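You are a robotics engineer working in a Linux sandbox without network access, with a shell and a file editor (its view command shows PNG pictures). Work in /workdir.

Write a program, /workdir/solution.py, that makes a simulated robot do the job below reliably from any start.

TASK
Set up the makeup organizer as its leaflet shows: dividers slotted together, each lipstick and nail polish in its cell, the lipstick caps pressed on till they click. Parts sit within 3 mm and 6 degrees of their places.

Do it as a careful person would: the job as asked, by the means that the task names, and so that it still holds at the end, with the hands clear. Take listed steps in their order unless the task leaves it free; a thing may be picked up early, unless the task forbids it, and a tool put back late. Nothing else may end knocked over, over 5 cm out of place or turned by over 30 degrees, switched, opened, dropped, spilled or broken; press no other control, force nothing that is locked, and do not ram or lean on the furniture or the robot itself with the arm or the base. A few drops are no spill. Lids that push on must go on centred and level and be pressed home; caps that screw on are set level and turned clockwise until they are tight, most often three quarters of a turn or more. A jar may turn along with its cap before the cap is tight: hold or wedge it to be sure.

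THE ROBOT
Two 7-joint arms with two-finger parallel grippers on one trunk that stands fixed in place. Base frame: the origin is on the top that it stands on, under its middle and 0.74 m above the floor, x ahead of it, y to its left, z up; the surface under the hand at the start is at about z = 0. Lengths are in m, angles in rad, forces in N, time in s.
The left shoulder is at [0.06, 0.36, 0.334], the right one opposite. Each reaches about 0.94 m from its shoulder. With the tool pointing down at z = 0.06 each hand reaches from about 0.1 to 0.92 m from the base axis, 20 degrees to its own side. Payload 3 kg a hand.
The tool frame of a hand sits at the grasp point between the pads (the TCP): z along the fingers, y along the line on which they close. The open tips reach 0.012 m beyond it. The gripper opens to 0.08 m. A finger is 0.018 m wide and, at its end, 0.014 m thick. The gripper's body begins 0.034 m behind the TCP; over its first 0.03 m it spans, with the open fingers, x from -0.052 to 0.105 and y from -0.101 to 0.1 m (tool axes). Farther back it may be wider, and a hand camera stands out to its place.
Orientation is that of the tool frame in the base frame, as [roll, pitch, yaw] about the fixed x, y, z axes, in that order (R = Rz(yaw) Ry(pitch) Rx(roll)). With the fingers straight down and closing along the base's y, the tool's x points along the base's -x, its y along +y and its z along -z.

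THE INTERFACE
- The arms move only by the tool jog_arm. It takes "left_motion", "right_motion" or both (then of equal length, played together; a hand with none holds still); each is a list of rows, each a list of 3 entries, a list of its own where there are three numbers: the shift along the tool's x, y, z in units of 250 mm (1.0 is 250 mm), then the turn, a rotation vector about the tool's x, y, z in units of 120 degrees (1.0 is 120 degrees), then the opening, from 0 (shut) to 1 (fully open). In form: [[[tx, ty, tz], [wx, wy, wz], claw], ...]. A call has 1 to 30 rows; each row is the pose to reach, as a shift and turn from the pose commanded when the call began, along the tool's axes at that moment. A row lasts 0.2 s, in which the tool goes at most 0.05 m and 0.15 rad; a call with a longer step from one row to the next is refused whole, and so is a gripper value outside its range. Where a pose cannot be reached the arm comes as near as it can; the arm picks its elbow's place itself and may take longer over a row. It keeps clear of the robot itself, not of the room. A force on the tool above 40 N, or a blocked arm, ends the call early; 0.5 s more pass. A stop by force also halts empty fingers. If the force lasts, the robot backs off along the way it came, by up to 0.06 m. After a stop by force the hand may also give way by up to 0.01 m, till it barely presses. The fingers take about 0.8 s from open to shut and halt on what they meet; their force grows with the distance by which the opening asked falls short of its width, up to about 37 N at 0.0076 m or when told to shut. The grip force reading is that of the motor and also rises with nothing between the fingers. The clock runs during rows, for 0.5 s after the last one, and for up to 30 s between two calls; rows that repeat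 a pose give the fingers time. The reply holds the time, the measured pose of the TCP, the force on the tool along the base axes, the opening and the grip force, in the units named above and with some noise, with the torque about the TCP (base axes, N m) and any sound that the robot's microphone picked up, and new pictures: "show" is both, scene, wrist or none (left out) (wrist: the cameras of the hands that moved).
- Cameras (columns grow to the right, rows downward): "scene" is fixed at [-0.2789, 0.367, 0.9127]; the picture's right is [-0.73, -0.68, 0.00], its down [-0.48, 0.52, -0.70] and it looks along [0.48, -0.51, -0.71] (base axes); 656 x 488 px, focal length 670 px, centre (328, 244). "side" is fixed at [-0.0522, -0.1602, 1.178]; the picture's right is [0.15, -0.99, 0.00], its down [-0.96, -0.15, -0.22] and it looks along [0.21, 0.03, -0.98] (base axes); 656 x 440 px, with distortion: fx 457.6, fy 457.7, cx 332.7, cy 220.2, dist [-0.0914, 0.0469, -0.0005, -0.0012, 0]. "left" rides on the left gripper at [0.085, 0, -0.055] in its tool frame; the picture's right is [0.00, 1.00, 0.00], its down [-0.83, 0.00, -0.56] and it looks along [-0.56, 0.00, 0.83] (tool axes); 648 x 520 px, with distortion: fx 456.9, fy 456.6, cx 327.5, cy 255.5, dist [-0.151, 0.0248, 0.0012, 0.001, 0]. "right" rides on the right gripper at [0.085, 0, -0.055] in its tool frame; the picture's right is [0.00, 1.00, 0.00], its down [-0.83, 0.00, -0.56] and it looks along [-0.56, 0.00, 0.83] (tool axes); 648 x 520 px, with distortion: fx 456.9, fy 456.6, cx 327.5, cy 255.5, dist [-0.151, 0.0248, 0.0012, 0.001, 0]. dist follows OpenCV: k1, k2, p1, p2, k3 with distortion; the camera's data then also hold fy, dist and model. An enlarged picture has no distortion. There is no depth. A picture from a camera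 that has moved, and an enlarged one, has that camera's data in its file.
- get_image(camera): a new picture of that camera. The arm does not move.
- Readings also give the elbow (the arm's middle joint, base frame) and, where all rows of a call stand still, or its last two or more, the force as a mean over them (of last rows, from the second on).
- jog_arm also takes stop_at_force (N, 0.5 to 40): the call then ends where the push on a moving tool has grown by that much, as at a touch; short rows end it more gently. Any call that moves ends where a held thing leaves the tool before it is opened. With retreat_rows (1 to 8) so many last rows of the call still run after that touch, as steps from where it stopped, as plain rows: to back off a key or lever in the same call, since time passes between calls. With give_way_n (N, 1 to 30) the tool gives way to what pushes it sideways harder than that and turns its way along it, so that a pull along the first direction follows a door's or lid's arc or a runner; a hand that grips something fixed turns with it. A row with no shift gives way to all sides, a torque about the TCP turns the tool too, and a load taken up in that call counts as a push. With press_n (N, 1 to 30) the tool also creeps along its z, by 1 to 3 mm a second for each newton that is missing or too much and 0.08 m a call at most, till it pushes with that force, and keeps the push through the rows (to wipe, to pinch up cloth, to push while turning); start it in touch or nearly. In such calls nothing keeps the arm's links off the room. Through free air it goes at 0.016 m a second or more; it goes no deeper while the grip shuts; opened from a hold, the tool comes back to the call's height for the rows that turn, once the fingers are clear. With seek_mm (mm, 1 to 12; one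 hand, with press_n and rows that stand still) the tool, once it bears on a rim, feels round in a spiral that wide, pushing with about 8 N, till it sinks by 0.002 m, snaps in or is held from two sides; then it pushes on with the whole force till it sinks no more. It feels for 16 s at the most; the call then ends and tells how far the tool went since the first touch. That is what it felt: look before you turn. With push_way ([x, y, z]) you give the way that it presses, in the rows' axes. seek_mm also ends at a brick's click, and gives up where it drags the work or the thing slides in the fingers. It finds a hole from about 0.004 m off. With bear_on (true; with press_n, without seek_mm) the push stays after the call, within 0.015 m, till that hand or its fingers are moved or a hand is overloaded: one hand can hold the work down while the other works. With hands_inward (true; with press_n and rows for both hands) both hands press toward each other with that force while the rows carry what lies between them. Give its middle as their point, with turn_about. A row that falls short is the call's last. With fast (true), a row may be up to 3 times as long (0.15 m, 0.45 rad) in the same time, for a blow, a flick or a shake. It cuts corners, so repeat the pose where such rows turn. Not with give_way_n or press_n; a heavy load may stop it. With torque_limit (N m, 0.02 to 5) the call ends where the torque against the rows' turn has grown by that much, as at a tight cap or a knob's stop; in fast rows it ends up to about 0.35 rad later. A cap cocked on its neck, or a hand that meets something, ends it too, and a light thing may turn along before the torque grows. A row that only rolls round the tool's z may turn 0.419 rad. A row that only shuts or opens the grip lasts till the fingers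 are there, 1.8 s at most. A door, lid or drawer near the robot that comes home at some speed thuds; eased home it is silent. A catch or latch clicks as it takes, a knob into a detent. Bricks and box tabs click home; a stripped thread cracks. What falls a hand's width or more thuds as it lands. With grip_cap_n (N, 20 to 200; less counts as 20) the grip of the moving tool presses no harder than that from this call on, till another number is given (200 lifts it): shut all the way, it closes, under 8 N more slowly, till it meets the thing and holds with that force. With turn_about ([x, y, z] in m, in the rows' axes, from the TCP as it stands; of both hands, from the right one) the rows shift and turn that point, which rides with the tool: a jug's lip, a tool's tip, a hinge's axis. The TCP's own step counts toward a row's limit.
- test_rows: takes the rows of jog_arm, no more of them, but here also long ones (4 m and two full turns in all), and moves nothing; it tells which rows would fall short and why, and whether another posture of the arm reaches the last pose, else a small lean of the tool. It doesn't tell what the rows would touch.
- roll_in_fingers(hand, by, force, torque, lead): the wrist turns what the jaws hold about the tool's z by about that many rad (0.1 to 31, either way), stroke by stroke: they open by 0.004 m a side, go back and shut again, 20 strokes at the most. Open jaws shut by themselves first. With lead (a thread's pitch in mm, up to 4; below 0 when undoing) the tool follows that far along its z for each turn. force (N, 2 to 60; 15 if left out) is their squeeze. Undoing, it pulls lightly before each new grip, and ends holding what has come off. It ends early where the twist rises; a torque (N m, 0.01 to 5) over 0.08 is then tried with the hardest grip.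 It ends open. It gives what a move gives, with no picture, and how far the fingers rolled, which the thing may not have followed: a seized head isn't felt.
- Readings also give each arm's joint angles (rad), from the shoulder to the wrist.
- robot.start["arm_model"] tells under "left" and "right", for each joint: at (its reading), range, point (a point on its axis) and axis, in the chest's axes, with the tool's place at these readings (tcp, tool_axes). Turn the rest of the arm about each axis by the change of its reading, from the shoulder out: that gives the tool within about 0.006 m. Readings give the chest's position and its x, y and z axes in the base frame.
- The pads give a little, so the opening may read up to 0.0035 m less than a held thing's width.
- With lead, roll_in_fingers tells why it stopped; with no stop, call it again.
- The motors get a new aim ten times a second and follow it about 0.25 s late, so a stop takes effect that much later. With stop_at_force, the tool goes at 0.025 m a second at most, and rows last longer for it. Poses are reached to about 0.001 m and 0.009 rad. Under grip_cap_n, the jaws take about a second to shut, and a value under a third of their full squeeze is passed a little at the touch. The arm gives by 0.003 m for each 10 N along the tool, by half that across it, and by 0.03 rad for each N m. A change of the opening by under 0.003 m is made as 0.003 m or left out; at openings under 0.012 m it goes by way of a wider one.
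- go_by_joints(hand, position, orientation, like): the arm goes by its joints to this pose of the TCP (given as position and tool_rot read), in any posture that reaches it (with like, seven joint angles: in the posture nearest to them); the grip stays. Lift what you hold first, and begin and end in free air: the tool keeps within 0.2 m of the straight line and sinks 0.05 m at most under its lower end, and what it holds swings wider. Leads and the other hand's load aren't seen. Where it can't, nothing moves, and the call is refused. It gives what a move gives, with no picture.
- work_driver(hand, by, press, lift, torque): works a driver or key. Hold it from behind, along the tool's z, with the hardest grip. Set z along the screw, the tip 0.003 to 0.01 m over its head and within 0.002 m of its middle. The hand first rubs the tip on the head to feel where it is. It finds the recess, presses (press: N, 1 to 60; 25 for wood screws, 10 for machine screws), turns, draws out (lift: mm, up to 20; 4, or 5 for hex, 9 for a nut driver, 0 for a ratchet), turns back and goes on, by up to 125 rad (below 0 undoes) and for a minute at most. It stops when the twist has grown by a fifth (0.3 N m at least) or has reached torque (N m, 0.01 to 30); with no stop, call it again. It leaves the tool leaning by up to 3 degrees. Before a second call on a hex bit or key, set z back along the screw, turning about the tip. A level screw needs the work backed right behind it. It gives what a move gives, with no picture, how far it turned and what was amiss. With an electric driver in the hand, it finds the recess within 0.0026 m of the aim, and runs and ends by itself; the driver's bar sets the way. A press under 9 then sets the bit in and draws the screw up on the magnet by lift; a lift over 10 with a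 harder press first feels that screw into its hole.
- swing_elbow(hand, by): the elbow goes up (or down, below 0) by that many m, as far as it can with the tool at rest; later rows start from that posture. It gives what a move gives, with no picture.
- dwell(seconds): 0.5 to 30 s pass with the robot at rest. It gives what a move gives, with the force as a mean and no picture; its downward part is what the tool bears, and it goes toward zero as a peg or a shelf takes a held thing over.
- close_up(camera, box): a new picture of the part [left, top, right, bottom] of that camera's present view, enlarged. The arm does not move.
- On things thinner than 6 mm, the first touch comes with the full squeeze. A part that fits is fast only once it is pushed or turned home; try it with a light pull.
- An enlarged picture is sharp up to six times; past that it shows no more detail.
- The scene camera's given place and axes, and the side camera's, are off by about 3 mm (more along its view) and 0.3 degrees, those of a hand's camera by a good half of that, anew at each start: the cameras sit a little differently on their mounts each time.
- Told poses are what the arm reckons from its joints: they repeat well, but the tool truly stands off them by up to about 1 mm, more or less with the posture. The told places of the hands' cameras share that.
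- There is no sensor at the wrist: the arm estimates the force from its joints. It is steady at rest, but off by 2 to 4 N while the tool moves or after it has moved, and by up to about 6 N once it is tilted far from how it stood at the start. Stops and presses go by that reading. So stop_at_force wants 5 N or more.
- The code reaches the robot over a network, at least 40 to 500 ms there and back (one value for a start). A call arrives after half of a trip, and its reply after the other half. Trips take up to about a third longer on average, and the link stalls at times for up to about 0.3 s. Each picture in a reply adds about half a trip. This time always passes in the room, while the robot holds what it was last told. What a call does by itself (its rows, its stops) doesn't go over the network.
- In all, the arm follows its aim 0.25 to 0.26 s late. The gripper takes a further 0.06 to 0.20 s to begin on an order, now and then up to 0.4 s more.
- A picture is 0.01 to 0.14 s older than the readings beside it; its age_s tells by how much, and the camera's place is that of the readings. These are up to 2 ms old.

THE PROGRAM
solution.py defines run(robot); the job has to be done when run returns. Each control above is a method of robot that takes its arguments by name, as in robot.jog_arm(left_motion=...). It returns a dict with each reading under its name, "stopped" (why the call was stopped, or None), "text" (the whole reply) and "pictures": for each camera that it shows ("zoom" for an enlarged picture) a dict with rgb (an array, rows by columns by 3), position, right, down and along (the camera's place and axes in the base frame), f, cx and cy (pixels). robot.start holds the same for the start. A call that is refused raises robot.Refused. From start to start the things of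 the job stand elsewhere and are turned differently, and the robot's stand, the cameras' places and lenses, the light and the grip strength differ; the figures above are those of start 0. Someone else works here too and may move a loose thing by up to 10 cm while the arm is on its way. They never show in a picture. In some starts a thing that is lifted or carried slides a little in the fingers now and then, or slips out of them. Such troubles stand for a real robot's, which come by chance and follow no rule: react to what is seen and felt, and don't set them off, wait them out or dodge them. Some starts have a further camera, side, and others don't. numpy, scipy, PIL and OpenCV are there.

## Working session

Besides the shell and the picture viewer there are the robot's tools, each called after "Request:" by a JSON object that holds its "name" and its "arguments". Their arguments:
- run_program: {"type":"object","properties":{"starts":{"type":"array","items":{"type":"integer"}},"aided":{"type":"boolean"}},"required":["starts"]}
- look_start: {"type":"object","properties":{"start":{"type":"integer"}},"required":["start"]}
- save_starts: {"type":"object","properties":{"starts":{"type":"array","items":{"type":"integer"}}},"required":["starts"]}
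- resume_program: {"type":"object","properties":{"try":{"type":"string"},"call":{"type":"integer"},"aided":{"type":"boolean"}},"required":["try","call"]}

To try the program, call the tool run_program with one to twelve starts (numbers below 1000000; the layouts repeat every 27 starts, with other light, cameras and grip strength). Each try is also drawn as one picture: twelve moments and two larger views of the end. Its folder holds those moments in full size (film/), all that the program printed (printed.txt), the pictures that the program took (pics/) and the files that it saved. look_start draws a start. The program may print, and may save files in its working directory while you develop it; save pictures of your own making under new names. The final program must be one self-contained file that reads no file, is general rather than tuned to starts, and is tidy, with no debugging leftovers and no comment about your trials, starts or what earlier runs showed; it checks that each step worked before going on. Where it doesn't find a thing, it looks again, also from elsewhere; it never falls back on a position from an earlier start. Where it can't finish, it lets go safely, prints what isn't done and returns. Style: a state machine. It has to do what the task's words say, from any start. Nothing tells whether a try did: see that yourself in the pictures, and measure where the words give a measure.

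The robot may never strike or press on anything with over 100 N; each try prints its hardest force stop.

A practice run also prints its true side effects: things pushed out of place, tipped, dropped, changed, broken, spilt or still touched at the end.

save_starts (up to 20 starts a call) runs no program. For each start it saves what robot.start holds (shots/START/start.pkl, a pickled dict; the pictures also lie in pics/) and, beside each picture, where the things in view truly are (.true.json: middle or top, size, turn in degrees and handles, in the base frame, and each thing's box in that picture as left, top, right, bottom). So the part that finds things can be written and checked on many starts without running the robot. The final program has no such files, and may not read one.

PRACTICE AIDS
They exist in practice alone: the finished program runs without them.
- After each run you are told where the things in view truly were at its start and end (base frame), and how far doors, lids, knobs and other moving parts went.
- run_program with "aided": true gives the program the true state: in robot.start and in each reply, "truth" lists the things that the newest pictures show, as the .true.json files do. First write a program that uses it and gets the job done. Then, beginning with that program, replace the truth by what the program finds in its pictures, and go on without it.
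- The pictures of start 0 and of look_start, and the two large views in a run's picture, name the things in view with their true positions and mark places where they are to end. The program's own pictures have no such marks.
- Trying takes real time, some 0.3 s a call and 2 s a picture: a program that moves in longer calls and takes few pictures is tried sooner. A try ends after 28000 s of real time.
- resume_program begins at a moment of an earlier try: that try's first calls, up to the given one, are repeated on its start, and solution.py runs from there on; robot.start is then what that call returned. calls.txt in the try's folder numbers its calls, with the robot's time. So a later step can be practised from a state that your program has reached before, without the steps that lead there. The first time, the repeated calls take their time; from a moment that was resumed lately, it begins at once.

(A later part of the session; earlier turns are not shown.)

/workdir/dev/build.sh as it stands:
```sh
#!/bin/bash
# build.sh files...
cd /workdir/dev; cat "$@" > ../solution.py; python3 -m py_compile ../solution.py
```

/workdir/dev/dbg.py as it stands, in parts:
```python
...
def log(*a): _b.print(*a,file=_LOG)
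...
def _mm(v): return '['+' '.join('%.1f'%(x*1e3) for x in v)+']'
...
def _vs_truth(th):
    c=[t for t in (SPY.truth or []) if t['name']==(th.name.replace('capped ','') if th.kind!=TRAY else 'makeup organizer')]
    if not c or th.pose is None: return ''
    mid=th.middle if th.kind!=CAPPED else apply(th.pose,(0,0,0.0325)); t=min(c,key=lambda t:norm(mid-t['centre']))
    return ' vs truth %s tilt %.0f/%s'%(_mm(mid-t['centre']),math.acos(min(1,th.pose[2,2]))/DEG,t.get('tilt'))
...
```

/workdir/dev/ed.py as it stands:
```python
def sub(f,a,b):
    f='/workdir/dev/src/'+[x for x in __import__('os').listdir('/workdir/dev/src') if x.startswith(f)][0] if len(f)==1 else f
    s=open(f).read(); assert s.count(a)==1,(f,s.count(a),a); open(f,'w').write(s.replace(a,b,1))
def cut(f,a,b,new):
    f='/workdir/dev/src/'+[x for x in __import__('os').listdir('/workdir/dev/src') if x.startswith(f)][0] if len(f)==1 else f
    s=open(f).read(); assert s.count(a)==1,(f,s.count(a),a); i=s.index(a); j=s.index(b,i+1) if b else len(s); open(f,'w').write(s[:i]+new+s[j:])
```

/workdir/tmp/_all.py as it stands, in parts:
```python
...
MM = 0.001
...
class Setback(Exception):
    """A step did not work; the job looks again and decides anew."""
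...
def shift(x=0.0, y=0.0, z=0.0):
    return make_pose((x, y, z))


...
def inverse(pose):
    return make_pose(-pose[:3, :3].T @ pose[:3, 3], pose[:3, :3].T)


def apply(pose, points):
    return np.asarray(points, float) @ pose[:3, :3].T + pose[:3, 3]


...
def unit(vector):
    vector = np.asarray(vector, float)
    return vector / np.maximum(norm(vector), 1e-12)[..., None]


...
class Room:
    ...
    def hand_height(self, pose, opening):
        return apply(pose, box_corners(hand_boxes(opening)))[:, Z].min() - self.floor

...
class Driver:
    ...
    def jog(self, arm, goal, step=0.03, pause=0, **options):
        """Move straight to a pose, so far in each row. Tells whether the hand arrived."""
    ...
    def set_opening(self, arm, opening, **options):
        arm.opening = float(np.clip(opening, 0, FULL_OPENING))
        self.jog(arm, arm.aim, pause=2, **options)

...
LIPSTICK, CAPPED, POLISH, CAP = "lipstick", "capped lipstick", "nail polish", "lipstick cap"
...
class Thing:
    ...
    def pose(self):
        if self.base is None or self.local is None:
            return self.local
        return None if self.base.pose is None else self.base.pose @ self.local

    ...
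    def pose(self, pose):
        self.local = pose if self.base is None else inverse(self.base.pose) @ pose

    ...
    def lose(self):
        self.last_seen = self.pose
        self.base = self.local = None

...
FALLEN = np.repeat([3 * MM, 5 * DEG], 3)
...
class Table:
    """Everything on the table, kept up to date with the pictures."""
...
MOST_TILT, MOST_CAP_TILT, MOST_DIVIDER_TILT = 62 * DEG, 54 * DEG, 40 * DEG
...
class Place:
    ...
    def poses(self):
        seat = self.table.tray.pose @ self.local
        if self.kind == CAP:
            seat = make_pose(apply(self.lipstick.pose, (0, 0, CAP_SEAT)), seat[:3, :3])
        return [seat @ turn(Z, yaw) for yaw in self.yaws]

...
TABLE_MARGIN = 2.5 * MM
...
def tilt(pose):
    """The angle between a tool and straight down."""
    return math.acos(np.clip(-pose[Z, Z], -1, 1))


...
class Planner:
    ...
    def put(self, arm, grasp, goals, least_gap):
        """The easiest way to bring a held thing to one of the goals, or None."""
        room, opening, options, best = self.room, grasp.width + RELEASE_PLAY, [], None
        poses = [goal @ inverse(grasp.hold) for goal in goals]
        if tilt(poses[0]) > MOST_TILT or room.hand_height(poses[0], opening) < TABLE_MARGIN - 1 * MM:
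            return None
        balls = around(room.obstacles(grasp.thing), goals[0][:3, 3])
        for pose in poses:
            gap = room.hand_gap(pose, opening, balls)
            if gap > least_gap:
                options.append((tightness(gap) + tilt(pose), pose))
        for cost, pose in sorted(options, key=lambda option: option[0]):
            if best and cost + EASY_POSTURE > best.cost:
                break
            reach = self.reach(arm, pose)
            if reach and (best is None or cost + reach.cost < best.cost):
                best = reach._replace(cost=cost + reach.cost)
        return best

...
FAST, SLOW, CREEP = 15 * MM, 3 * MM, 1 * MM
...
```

View /workdir/tmp/m.png

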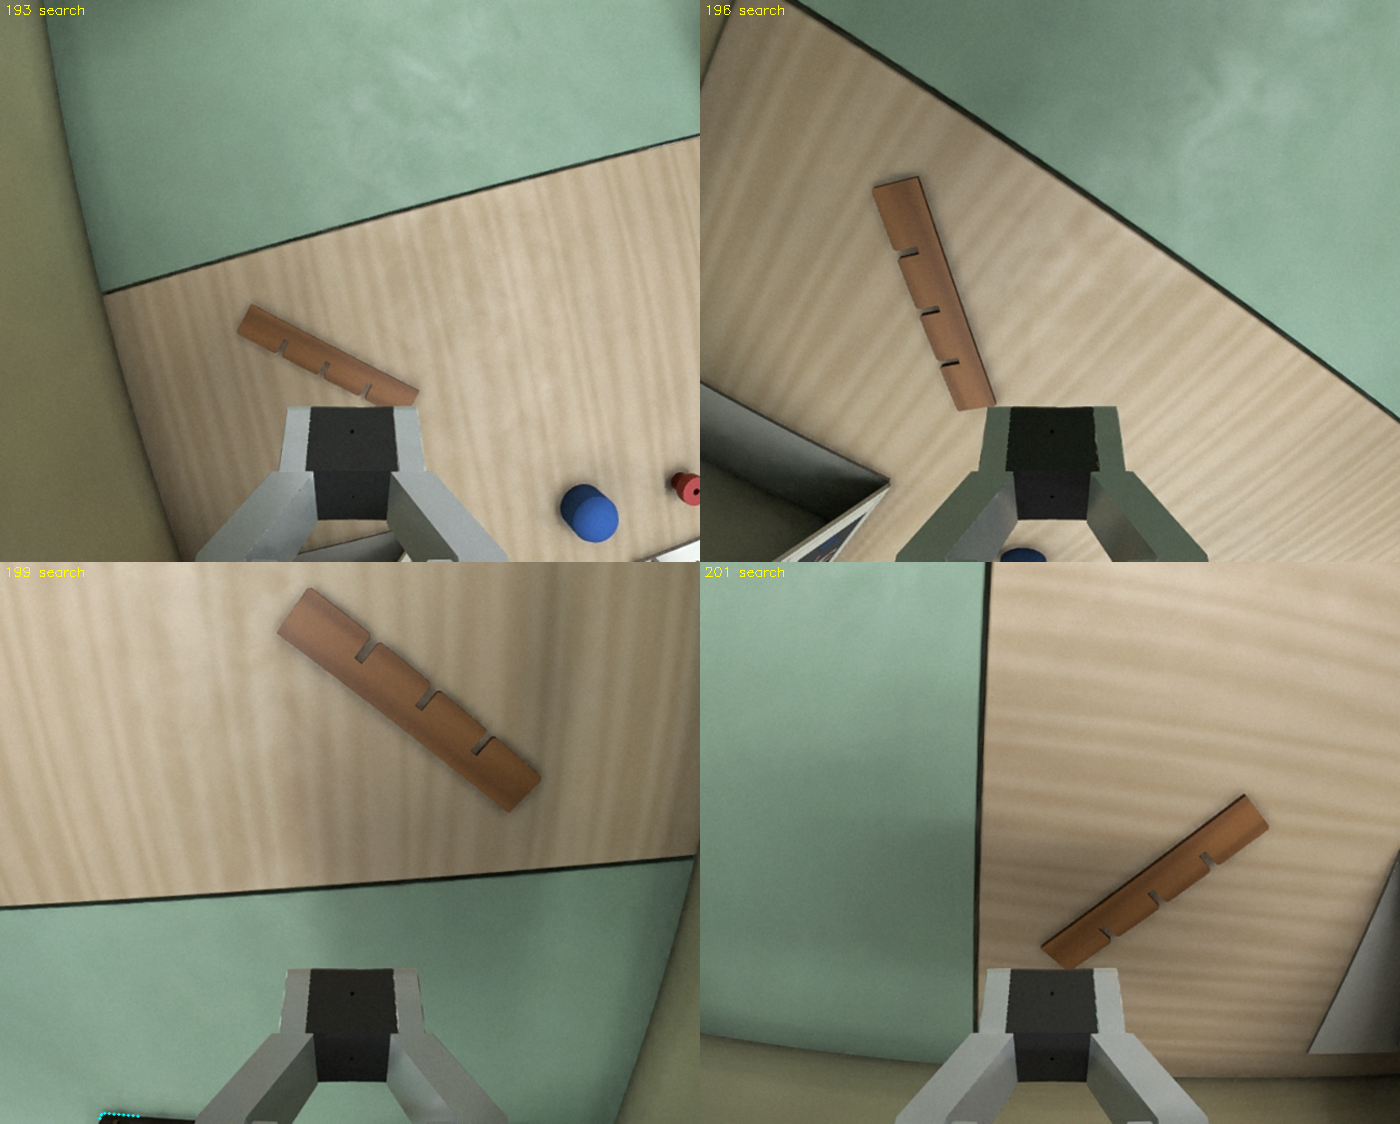

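```bash
cd /workdir/dev; cat src/e_see.py
```

```text
# ---------------------------------------------------------------- pictures

# The hue in degrees, the saturation and the brightness of each material, all against the green mat.
PALETTE = {
    RED: ((-10, 10), (0.3, 9), (-9, 9)),
    PINK: ((14, 35), (0.3, 1.2), (-1.3, 9)),
    ORANGE: ((-55, -15), (0.36, 9), (-1.5, 9)),
    PURPLE: ((41, 76), (0.2, 9), (-9, 9)),
    GOLD: ((-84, -55), (0.3, 9), (-9, 9)),
    BLACK: ((-200, 200), (-9, 0.55), (-9, -0.85)),
    WOOD: ((-50, -14), (0.26, 0.95), (-9, 0.3)),
    DARK_WOOD: ((-35, 20), (0.15, 0.5), (-9, -0.25)),
    WHITE: ((-15, 50), (0.055, 0.25), (-0.75, 9)),
    LABEL: ((8, 36), (0.15, 0.55), (-9, -0.4))}
# A finger's tip and its root: from and to where they reach out from the pad and along the tool, and half their width.
FINGER_PARTS = np.array([(0, 16, -8, 10.6, 8.8), (4, 28, -40, -6, 11.5)]) * MM


def between(values, bounds, softness):
    return np.clip(np.minimum(values - bounds[0], bounds[1] - values) / softness + 0.5, 0, 1)


def sample(image, pixels, method=cv2.INTER_LINEAR):
    """The values of an image at pixels; beyond its edges they are zero."""
    flat = np.clip(pixels.reshape(-1, 2), -10, 2000).astype(np.float32)
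    padded = np.zeros((math.ceil(len(flat) / 1024) * 1024 or 1024, 2), np.float32)
    padded[:len(flat)] = flat
    values = cv2.remap(image, padded.reshape(-1, 1024, 2), None, method, borderMode=cv2.BORDER_CONSTANT)
    return values.reshape(len(padded), -1)[:len(flat)].reshape(pixels.shape[:-1] + image.shape[2:])


class View:
    """A picture from a hand's camera.

    The camera's place is reckoned from the tool's, so that what it sees and where the hand goes agree.
    For each pixel, `free` tells how far the sight is not blocked by the robot itself.
    """

    FAR = 20.0

    def __init__(self, data, arm, robot_balls):
        self.arm, self.tool = arm, arm.pose
        self.focal = np.array([data["f"], data.get("fy") or data["f"]])
        self.centre = np.array([data["cx"], data["cy"]])
        self.distortion = np.zeros(5) if data.get("dist") is None else np.array(data["dist"], float)
        smooth = cv2.GaussianBlur(np.ascontiguousarray(data["rgb"]).astype(np.float32), (0, 0), 0.7) + 8
        light = smooth.mean(2, keepdims=True)
        self.tones = np.sqrt(np.concatenate([light, 9 * smooth * 80 / light], 2))
        self.size = np.array(smooth.shape[1::-1])
        self.free = np.full(smooth.shape[:2], self.FAR, np.float32)
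        self.hide_balls(robot_balls)
        self.hide_fingers(arm.gap, 3 * MM if arm.load is None else 0)
        cv2.rectangle(self.free, (0, 0), self.size - 1, 0, 5)
        self.shares = self.sort_colours(np.log(smooth))

    def mat_tint(self, tints):
        """The mat's colour in this picture. A camera learns it from the table just in front of the robot."""
        rows, columns = np.nonzero(self.free[::6, ::6] == self.FAR)
        few = tints[6 * rows, 6 * columns]
        if self.arm.mat_tint is None:
            ground = self.at_height(6 * np.column_stack([columns, rows]), 0)
            self.arm.mat_tint = np.median(few[(abs(ground[:, X] - 0.27) < 0.17) & (abs(ground[:, Y]) < 0.6)], 0)
        green = few[norm(few[:, :2] - self.arm.mat_tint[:2]) < 0.04]
        return np.median(green, 0) if len(green) > 200 else self.arm.mat_tint

    def sort_colours(self, logs):
        """For each material, from 0 to 255, whether a pixel has its colour."""
        tints = np.dstack([logs[..., 0] - logs[..., 1], logs[..., 2] - logs[..., 1], logs.mean(2)])
        red, blue, light = cv2.split(tints - self.mat_tint(tints))
        hue, saturation = np.degrees(np.arctan2(blue, red)), np.hypot(red, blue)
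        shares = {material: between(hue, hues, 5) * between(saturation, strengths, 0.04) * between(light, lights, 0.2)
                  for material, (hues, strengths, lights) in PALETTE.items()}
        shares[MAT] = between(saturation, (-9, 0.05), 0.03) * between(light, (-1.1, 9), 0.3)
        return {material: (255 * share).astype(np.uint8) for material, share in shares.items()}

    def share(self, material, pixels):
        return sample(self.shares[material], pixels) / np.float32(255)

    def over_mat(self):
        """Which pixels lie within the convex hull of the mat and show nothing of the robot."""
        clear = self.free == self.FAR
        green = cv2.erode(((self.shares[MAT] > 200) & clear).astype(np.uint8), np.ones((5, 5)))
        _, labels, stats, _ = cv2.connectedComponentsWithStats(green)
        hull = ((stats[:, cv2.CC_STAT_AREA] > 1500)[labels] & (green > 0)).astype(np.uint8)
        if hull.any():
            cv2.fillConvexPoly(hull, cv2.convexHull(cv2.findNonZero(hull)), 1)
        return clear & (hull > 0)

    def region_for(self, thing):
        """The pixels in which to look for a thing. Only a cap may roll off the mat."""
        return self.free == self.FAR if thing.kind == CAP else self.over_mat

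    def is_free(self, pixels, distances):
        return sample(self.free, pixels, cv2.INTER_NEAREST) > distances

    def shows(self, points):
        points = np.atleast_2d(points)
        return self.is_free(self.project(points), norm(points - self.eye))

    @property
    def pose(self):
        return self.tool @ CAMERA_MOUNT @ self.arm.mount_error

    @property
    def eye(self):
        return self.pose[:3, 3]

    def project(self, points):
        pose = self.pose
        local = (points - pose[:3, 3]) @ pose[:3, :3]
        flat = local[..., :2] / np.maximum(local[..., 2:], 1e-3)
        x, y = flat[..., 0], flat[..., 1]
        k1, k2, p1, p2, k3 = self.distortion
        square = x * x + y * y
        held = np.minimum(square, 1.5)
        scale = 1 + held * (k1 + held * (k2 + held * k3))
        bent = np.stack([x * scale + 2 * p1 * x * y + p2 * (square + 2 * x * x),
                         y * scale + p1 * (square + 2 * y * y) + 2 * p2 * x * y], -1)
        return np.where((square < 4)[..., None], bent, 10 * flat) * self.focal + self.centre

    def rays(self, pixels):
        flat = ((np.asarray(pixels, float) - self.centre) / self.focal).reshape(-1, 1, 2)
        if self.distortion.any() and len(flat):
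            flat = cv2.undistortPointsIter(flat, np.eye(3), self.distortion, None, None, (1, 8, 0))
        return unit(np.column_stack([flat[:, 0], np.ones(len(flat))])) @ self.pose[:3, :3].T

    def at_height(self, pixels, height):
        rays = self.rays(pixels)
        return self.eye + rays * ((height - self.eye[Z]) / np.minimum(rays[:, Z], -1e-3))[:, None]

    def pixel_size(self, point):
        return norm(point - self.eye) / self.focal[0]

    def hide(self, points, distance=0.0):
        outline = cv2.convexHull(np.clip(self.project(points), -5000, 5000).round().astype(np.int32))
        cv2.fillConvexPoly(self.free, outline, distance)

    def hide_balls(self, balls):
        pose = self.pose
        rim = rot(Z, np.arange(10) * math.pi / 5)[..., X] @ pose[:3, :3].T
        balls = balls[(balls[:, :3] - pose[:3, 3]) @ pose[:3, Z] > balls[:, 3] + 0.03]
        distances = norm(balls[:, :3] - pose[:3, 3]) - balls[:, 3]
        for k in np.argsort(-distances):
            self.hide(balls[k, :3] + rim * balls[k, 3] * 1.1, distances[k])

    def hide_fingers(self, gap, margin):
        for side, (inner, outer, low, high, half) in itertools.product((-1, 1), FINGER_PARTS):
            box = [(-half - margin, side * (gap / 2 + inner - margin), low - margin),
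                   (half + margin, side * (gap / 2 + outer + margin), high + margin)]
            self.hide(apply(self.tool, box_corners(np.array([box]))))


COARSE_PIXEL, SWELLING = 0.22 * MM, 0.12 * MM


class Outline:
    """The edges of a thing that a view shows, each with how the picture changes across it."""

    STEP = 0.5

    def __init__(self, thing, view, others, reach):
        self.view = view
        eye = view.eye
        pixel = view.pixel_size(thing.middle)
        points, directions, insets = thing.shape.edges(apply(inverse(thing.pose), eye),
                                                       max(4 * pixel, thing.shape.radius / 50))
        placed = apply(thing.pose, points)
        pixels = view.project(placed)
        along = view.project(apply(thing.pose, points + 1e-4 * directions)) - pixels
        keep = view.shows(placed) & (norm(along) > 0.25e-4 / pixel)
        points, placed, pixels, along = (points + insets)[keep], placed[keep], pixels[keep], along[keep]
        things, normals = [thing] + others, unit(along)[:, ::-1] * (1, -1)
        visible = cast_all(things, eye, unit(placed - eye))[0] > norm(placed - eye) - 0.4 * MM
        (depth, material, face), (depth_after, material_after, face_after) = (
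            cast_all(things, eye, view.rays(pixels + side * 0.2 * normals)) for side in (-1, 1))
        steps_back = abs(depth - depth_after) > 2 * MM
        keep = visible & ((material != material_after) | (face != face_after) | steps_back)
        self.points, self.normals = points[keep], normals[keep]
        self.pixels = view.project(apply(thing.pose, self.points))
        self.swelling = (np.sign(depth_after - depth) * steps_back)[keep] / pixel
        self.trust = min(1, pixel / COARSE_PIXEL) ** 3 / 4
        self.leeway = max(0.75, 0.18 * MM / pixel)
        self.offsets = np.arange(-round(reach) - 2, round(reach) + 2.1, self.STEP)
        self.strength = self.edge_strength(norm(placed[keep] - eye))

    def edge_strength(self, distances):
        along = self.normals[:, ::-1] * (1, -1)
        steps = np.concatenate([self.offsets[:1] - self.STEP, self.offsets, self.offsets[-1:] + self.STEP])
        line = self.pixels[:, None] + steps[:, None] * self.normals[:, None]
        tones = sum(sample(self.view.tones, line + k * along[:, None]) for k in (-1.5, 0, 1.5)) / 3
        change = norm(tones[:, 2:] - tones[:, :-2]) * self.view.is_free(line[:, 1:-1], distances[:, None])
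        return change ** 2 / (change.max(1, keepdims=True) ** 2 + 0.35 ** 2)

    def travel(self, pose):
        """How far each point lies along its normal with the thing at another pose, in pixels."""
        return ((self.view.project(apply(pose, self.points)) - self.pixels) * self.normals).sum(1)

    def pull(self, travel, width):
        """For each point, the way to the edge near it and how much that edge counts."""
        away = self.offsets - travel[:, None]
        weights = self.strength ** 1.5 * np.exp(-0.5 * (away / width) ** 2)
        total = weights.sum(1) + 1e-9
        return (weights * away).sum(1) / total, total / (total + 0.3)

    def support(self, travel):
        """For each point, from 0 to 1, whether the picture has an edge right there."""
        return (self.strength * (abs(self.offsets - travel[:, None]) <= self.leeway)).max(1)


def fit_edges(thing, views, others, spread, frame=None, reach=2.5 * MM):
    """Move a thing till its edges lie on those in the views, and tell the share of them that do.

    The spread says how far it may be off along and about the frame's axes. A seventh number lets the whole outline
    swell or shrink a little, so that its blur is not taken for distance. The thing keeps how sure the six are.
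    """
    frame = shift(*thing.middle) if frame is None else frame
    start = inverse(frame) @ thing.pose
    spread, twist = np.append(spread, SWELLING), np.zeros(6)
    pixel = min(view.pixel_size(thing.middle) for view in views)
    for search in (max(reach / pixel, 3), 3):
        outlines = [Outline(thing, view, others, search * pixel / view.pixel_size(thing.middle)) for view in views]
        outlines = [outline for outline in outlines if len(outline.points) > 5]
        if not outlines:
            return 0.0
        nudged = [frame @ twist_pose(twist + step) @ start for step in 1e-5 * np.eye(6)]
        slopes = [np.column_stack([outline.travel(pose) / 1e-5 for pose in nudged] + [outline.swelling])
                  for outline in outlines]
        change = np.zeros(7)
        for width in np.repeat(np.geomspace(search / 2, 1.0, 6), 3):
            information, push = np.diag(spread ** -2), -(np.append(twist, 0) + change) / spread ** 2
            for outline, slope in zip(outlines, slopes):
                way, weight = outline.pull(slope @ change, width)
                weighted = slope.T * weight * outline.trust
                information += weighted @ slope
                push += weighted @ way
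            change += np.linalg.solve(information, push) * min(2.0, 1 + 1 / width ** 2)
        twist += change[:6]
        thing.pose = frame @ twist_pose(twist) @ start
    thing.covariance = np.linalg.inv(information)[:6, :6]
    support = np.concatenate([outline.support(slope @ change) for outline, slope in zip(outlines, slopes)])
    upright = np.concatenate([abs(outline.normals[:, X]) > 0.7 for outline in outlines])
    weights = np.where(upright, *(min(1, 16 / max(1, these.sum())) for these in (upright, ~upright)))
    return support @ weights / max(8, weights.sum())


class Likeness:
    """How much better a view's colours agree with a thing than with what lies behind it."""

    def __init__(self, thing, view, others, grid):
        self.view, self.main = view, thing.shape.materials[0]
        eye, middle = view.eye, thing.middle
        sideways = unit(np.cross(middle - eye, (0.8, 0.6, 0)))
        steps = np.linspace(-1.2, 1.2, grid) * thing.shape.radius
        points = middle + steps[:, None, None] * sideways + steps[:, None] * unit(np.cross(middle - eye, sideways))
        rays = unit(points - eye).reshape(-1, 3)
        depth, materials, _ = thing.cast(eye, rays)
        inside = np.isfinite(depth)
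        around = cv2.erode(np.minimum(depth, 9).reshape(grid, grid), np.ones((grid // 20 * 2 + 1,) * 2)).ravel()
        keep = around < 9
        rays, inside, materials = rays[keep], inside[keep], materials[keep]
        depth = np.where(inside, depth[keep], around[keep])
        depth_behind, behind, _ = cast_all(others, eye, rays)
        stands_out = (behind != materials) & ~((behind == DARK_WOOD) & (materials == WOOD))
        keep = np.where(inside, (depth < depth_behind + 1 * MM) & stands_out, behind == MAT)
        self.whole = max(1, inside.sum())
        self.points = (eye + rays * depth[:, None])[keep]
        self.materials, self.behind = np.where(inside, materials, -1)[keep], behind[keep]

    def scores(self, shifts=np.zeros((1, 3))):
        """For each shift of the thing, the evidence for it and the most that there could be."""
        view = self.view
        points = self.points + shifts[:, None]
        pixels = view.project(points)
        shown = view.is_free(pixels, norm(points - view.eye))
        evidence = np.zeros(shown.shape)
        for material, behind in set(zip(self.materials, self.behind)):
            these = (self.materials == material) & (self.behind == behind)
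            if material < 0:
                evidence[:, these] = -view.share(self.main, pixels[:, these])
            else:
                own = view.share(material, pixels[:, these])
                bare = np.maximum(view.share(MAT, pixels[:, these]), view.share(behind, pixels[:, these]))
                evidence[:, these] = 0.1 + 0.9 * own - 1.1 * (1 - own) * bare
        return (evidence * shown).sum(1), shown[:, self.materials >= 0].sum(1)


def judge(thing, views, others):
    """How well the views agree with a thing, from -1 to 1, and how many whole sights of it they add up to."""
    evidence = possible = sights = 0
    for view in views:
        likeness = Likeness(thing, view, others, 51)
        scores, most = likeness.scores(shift_grid(2.5 * view.pixel_size(thing.middle), 1))
        best = scores.argmax()
        evidence, possible, sights = evidence + scores[best], possible + most[best], sights + most[best] / likeness.whole
    return evidence / max(1, possible), sights


def shift_grid(reach, count):
    steps = np.linspace(-reach, reach, 2 * count + 1)
    return np.array([(x, y, 0) for x in steps for y in steps])


def match_colours(thing, views, others, poses, shifts, grid=41):
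    """Put a thing at the best of these poses, each tried with all the shifts."""
    best = (-np.inf, thing.pose)
    for thing.pose in poses:
        scores = sum(Likeness(thing, view, others, grid).scores(shifts)[0] for view in views) - norm(shifts)
        if scores.max() > best[0]:
            best = (scores.max(), shift(*shifts[scores.argmax()]) @ thing.pose)
    thing.pose = best[1]


class Traces:
    """Where a view shows colours that the known things do not account for, and where it shows just those things."""

    STRIDE = 2

    def __init__(self, view, others, region):
        self.view, part = view, np.s_[::self.STRIDE, ::self.STRIDE]
        rows, columns = np.indices(view.free.shape)
        self.shape = rows[part].shape
        self.rays = view.rays(np.column_stack([columns[part].ravel(), rows[part].ravel()]))
        depth, behind, face = cast_all(others, view.eye, self.rays)
        printed = np.isin(face // 3, [index for index, other in enumerate(others) if other.kind == LEAFLET])
        shares = np.array([view.shares[material][part].ravel() for material in range(len(view.shares))]) / 255
        bare = np.maximum(shares[MAT], shares[behind, np.arange(len(behind))])
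        self.evidence = shares * (region[part].ravel() & ~printed) - bare
        self.depth = np.minimum(depth, view.free[part].ravel())

    def spots(self, material, count, random):
        """Points in space at which something of this material might be."""
        mask = ((self.evidence[material] > 0.5) & (self.depth > 0.05)).reshape(self.shape)
        pixels = np.flatnonzero(cv2.erode(mask.astype(np.uint8), np.ones((2, 2))))
        pixels = random.choice(pixels, count) if len(pixels) else pixels
        distances = self.depth[pixels] - 0.08 * random.random(len(pixels)) ** 2
        return self.view.eye + self.rays[pixels] * distances[:, None]

    def scores(self, points, normals, materials):
        """For each set of surface points, how well it agrees with the view."""
        pixels = np.clip(self.view.project(points), 0, self.view.size - 1).astype(int) // self.STRIDE
        index, ways = pixels[..., 1] * self.shape[1] + pixels[..., 0], self.view.eye - points
        facing = np.maximum((unit(ways) * normals).sum(-1), 0) * (norm(ways) < self.depth[index] + 2 * MM)
        return (self.evidence[materials, index] * facing).mean(-1)


def likely_poses(thing, views, others, near):
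    """The poses near a point that best account for the colours in the views, however the thing is tilted."""
    random, traces = np.random.default_rng(0), [Traces(view, others, view.region_for(thing)) for view in views]
    points, normals, materials = thing.shape.facets
    points = points - thing.shape.middle

    def scores(places, turns, count):
        spread = points[:count] @ turns.transpose(0, 2, 1)
        places[:, Z] = np.maximum(places[:, Z], -spread[..., Z].min(1))
        facing = normals[:count] @ turns.transpose(0, 2, 1)
        return sum(trace.scores(places[:, None] + spread, facing, materials[:count]) for trace in traces)

    spots = np.concatenate([trace.spots(thing.shape.materials[0], 12000, random) for trace in traces])
    spots = spots[norm(spots - near) < thing.shape.radius + 0.1][:12000]
    if not len(spots):
        return []
    turns = Rotation.from_quat(random.normal(size=(len(spots), 4))).as_matrix()
    places = spots - (turns @ random.choice(points[materials == thing.shape.materials[0]], len(spots))[..., None])[..., 0]
    best = scores(places, turns, 60)
    for step in np.linspace(0, 1, 40):
        keep = np.argsort(-best)[:round(800 * 0.03 ** step)]
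        places, turns, size, count = places[keep], turns[keep], 0.1 ** step, round(80 * 5 ** step)
        moves = random.normal(size=(len(keep), 8, 6)) * random.random((len(keep), 8, 6)) * size
        moves[:, 0] = 0
        places = (places[:, None] + 20 * MM * moves[..., :3]).reshape(-1, 3)
        turns = np.repeat(turns, 8, 0) @ Rotation.from_rotvec(0.7 * moves[..., 3:].reshape(-1, 3)).as_matrix()
        best = scores(places, turns, count)
        keep = best.reshape(-1, 8).argmax(1) + np.arange(0, len(best), 8)
        places, turns, best = places[keep], turns[keep], best[keep]
    return [make_pose(places[k], turns[k]) @ shift(*-thing.shape.middle) for k in np.argsort(-best)]
```

```bash
cd /workdir/dev; export OMP_NUM_THREADS=1; cat > /tmp/e.py <<'E'
from ed import *
sub('g','''        if tilt(poses[0]) > MOST_TILT or room.hand_height(poses[0], opening) < TABLE_MARGIN - 1 * MM:
''','''        least_height = TABLE_MARGIN - (5 if grasp.thing.is_divider else 1) * MM
        if tilt(poses[0]) > MOST_TILT or room.hand_height(poses[0], opening) < least_height:
''')
E
./py /tmp/e.py
cat > exp11.py <<'E'

_S={}
def HOOK(job,name):
    if not _S:
        r=_S['r']=np.random.default_rng(int(SPY.start['pictures']['scene']['rgb'].sum()))
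        _S['plan']={k:int(r.integers(1,5)) for k in (LIPSTICK,CAP,POLISH)}; _S['n']=collections.Counter(); _S['from']=None
    if max(job.setbacks.values(),default=0)>=5 or job.setbacks.total()>20: raise Stop
    if name=='carry': _S['from']=job.arm.aim[:3,3].copy()
    if name=='insert':
        arm=job.arm; th=arm.load; r=_S['r']; _S['n'][th.kind]+=1
        if _S['n'][th.kind]==_S['plan'].get(th.kind):
            d=unit((_S['from']-arm.aim[:3,3])*(1,1,0))*r.choice([0,0.015,0.03,0.05,0.07])
            job.driver.jog(arm,shift(*d)@arm.aim,FAST)
            log('>> dev drop',th.name,name,_mm(d))
            arm.load=None; th.lose(); job.driver.set_opening(arm,job.grasp.width+0.01)
            raise Setback('dev drop '+th.kind)
_ff=Table.find_fallen
def _ff2(s,t,v,n):
    _ff(s,t,v,n); log('      FALLEN',t.name,None if t.pose is None else (_mm(apply(inverse(s.tray.pose),t.middle)),'up',t.pose[2,:3],_vs_truth(t)))
Table.find_fallen=_ff2
E
./build.sh src/*.py dbg.py exp11.py
```

```text
(no output)
```

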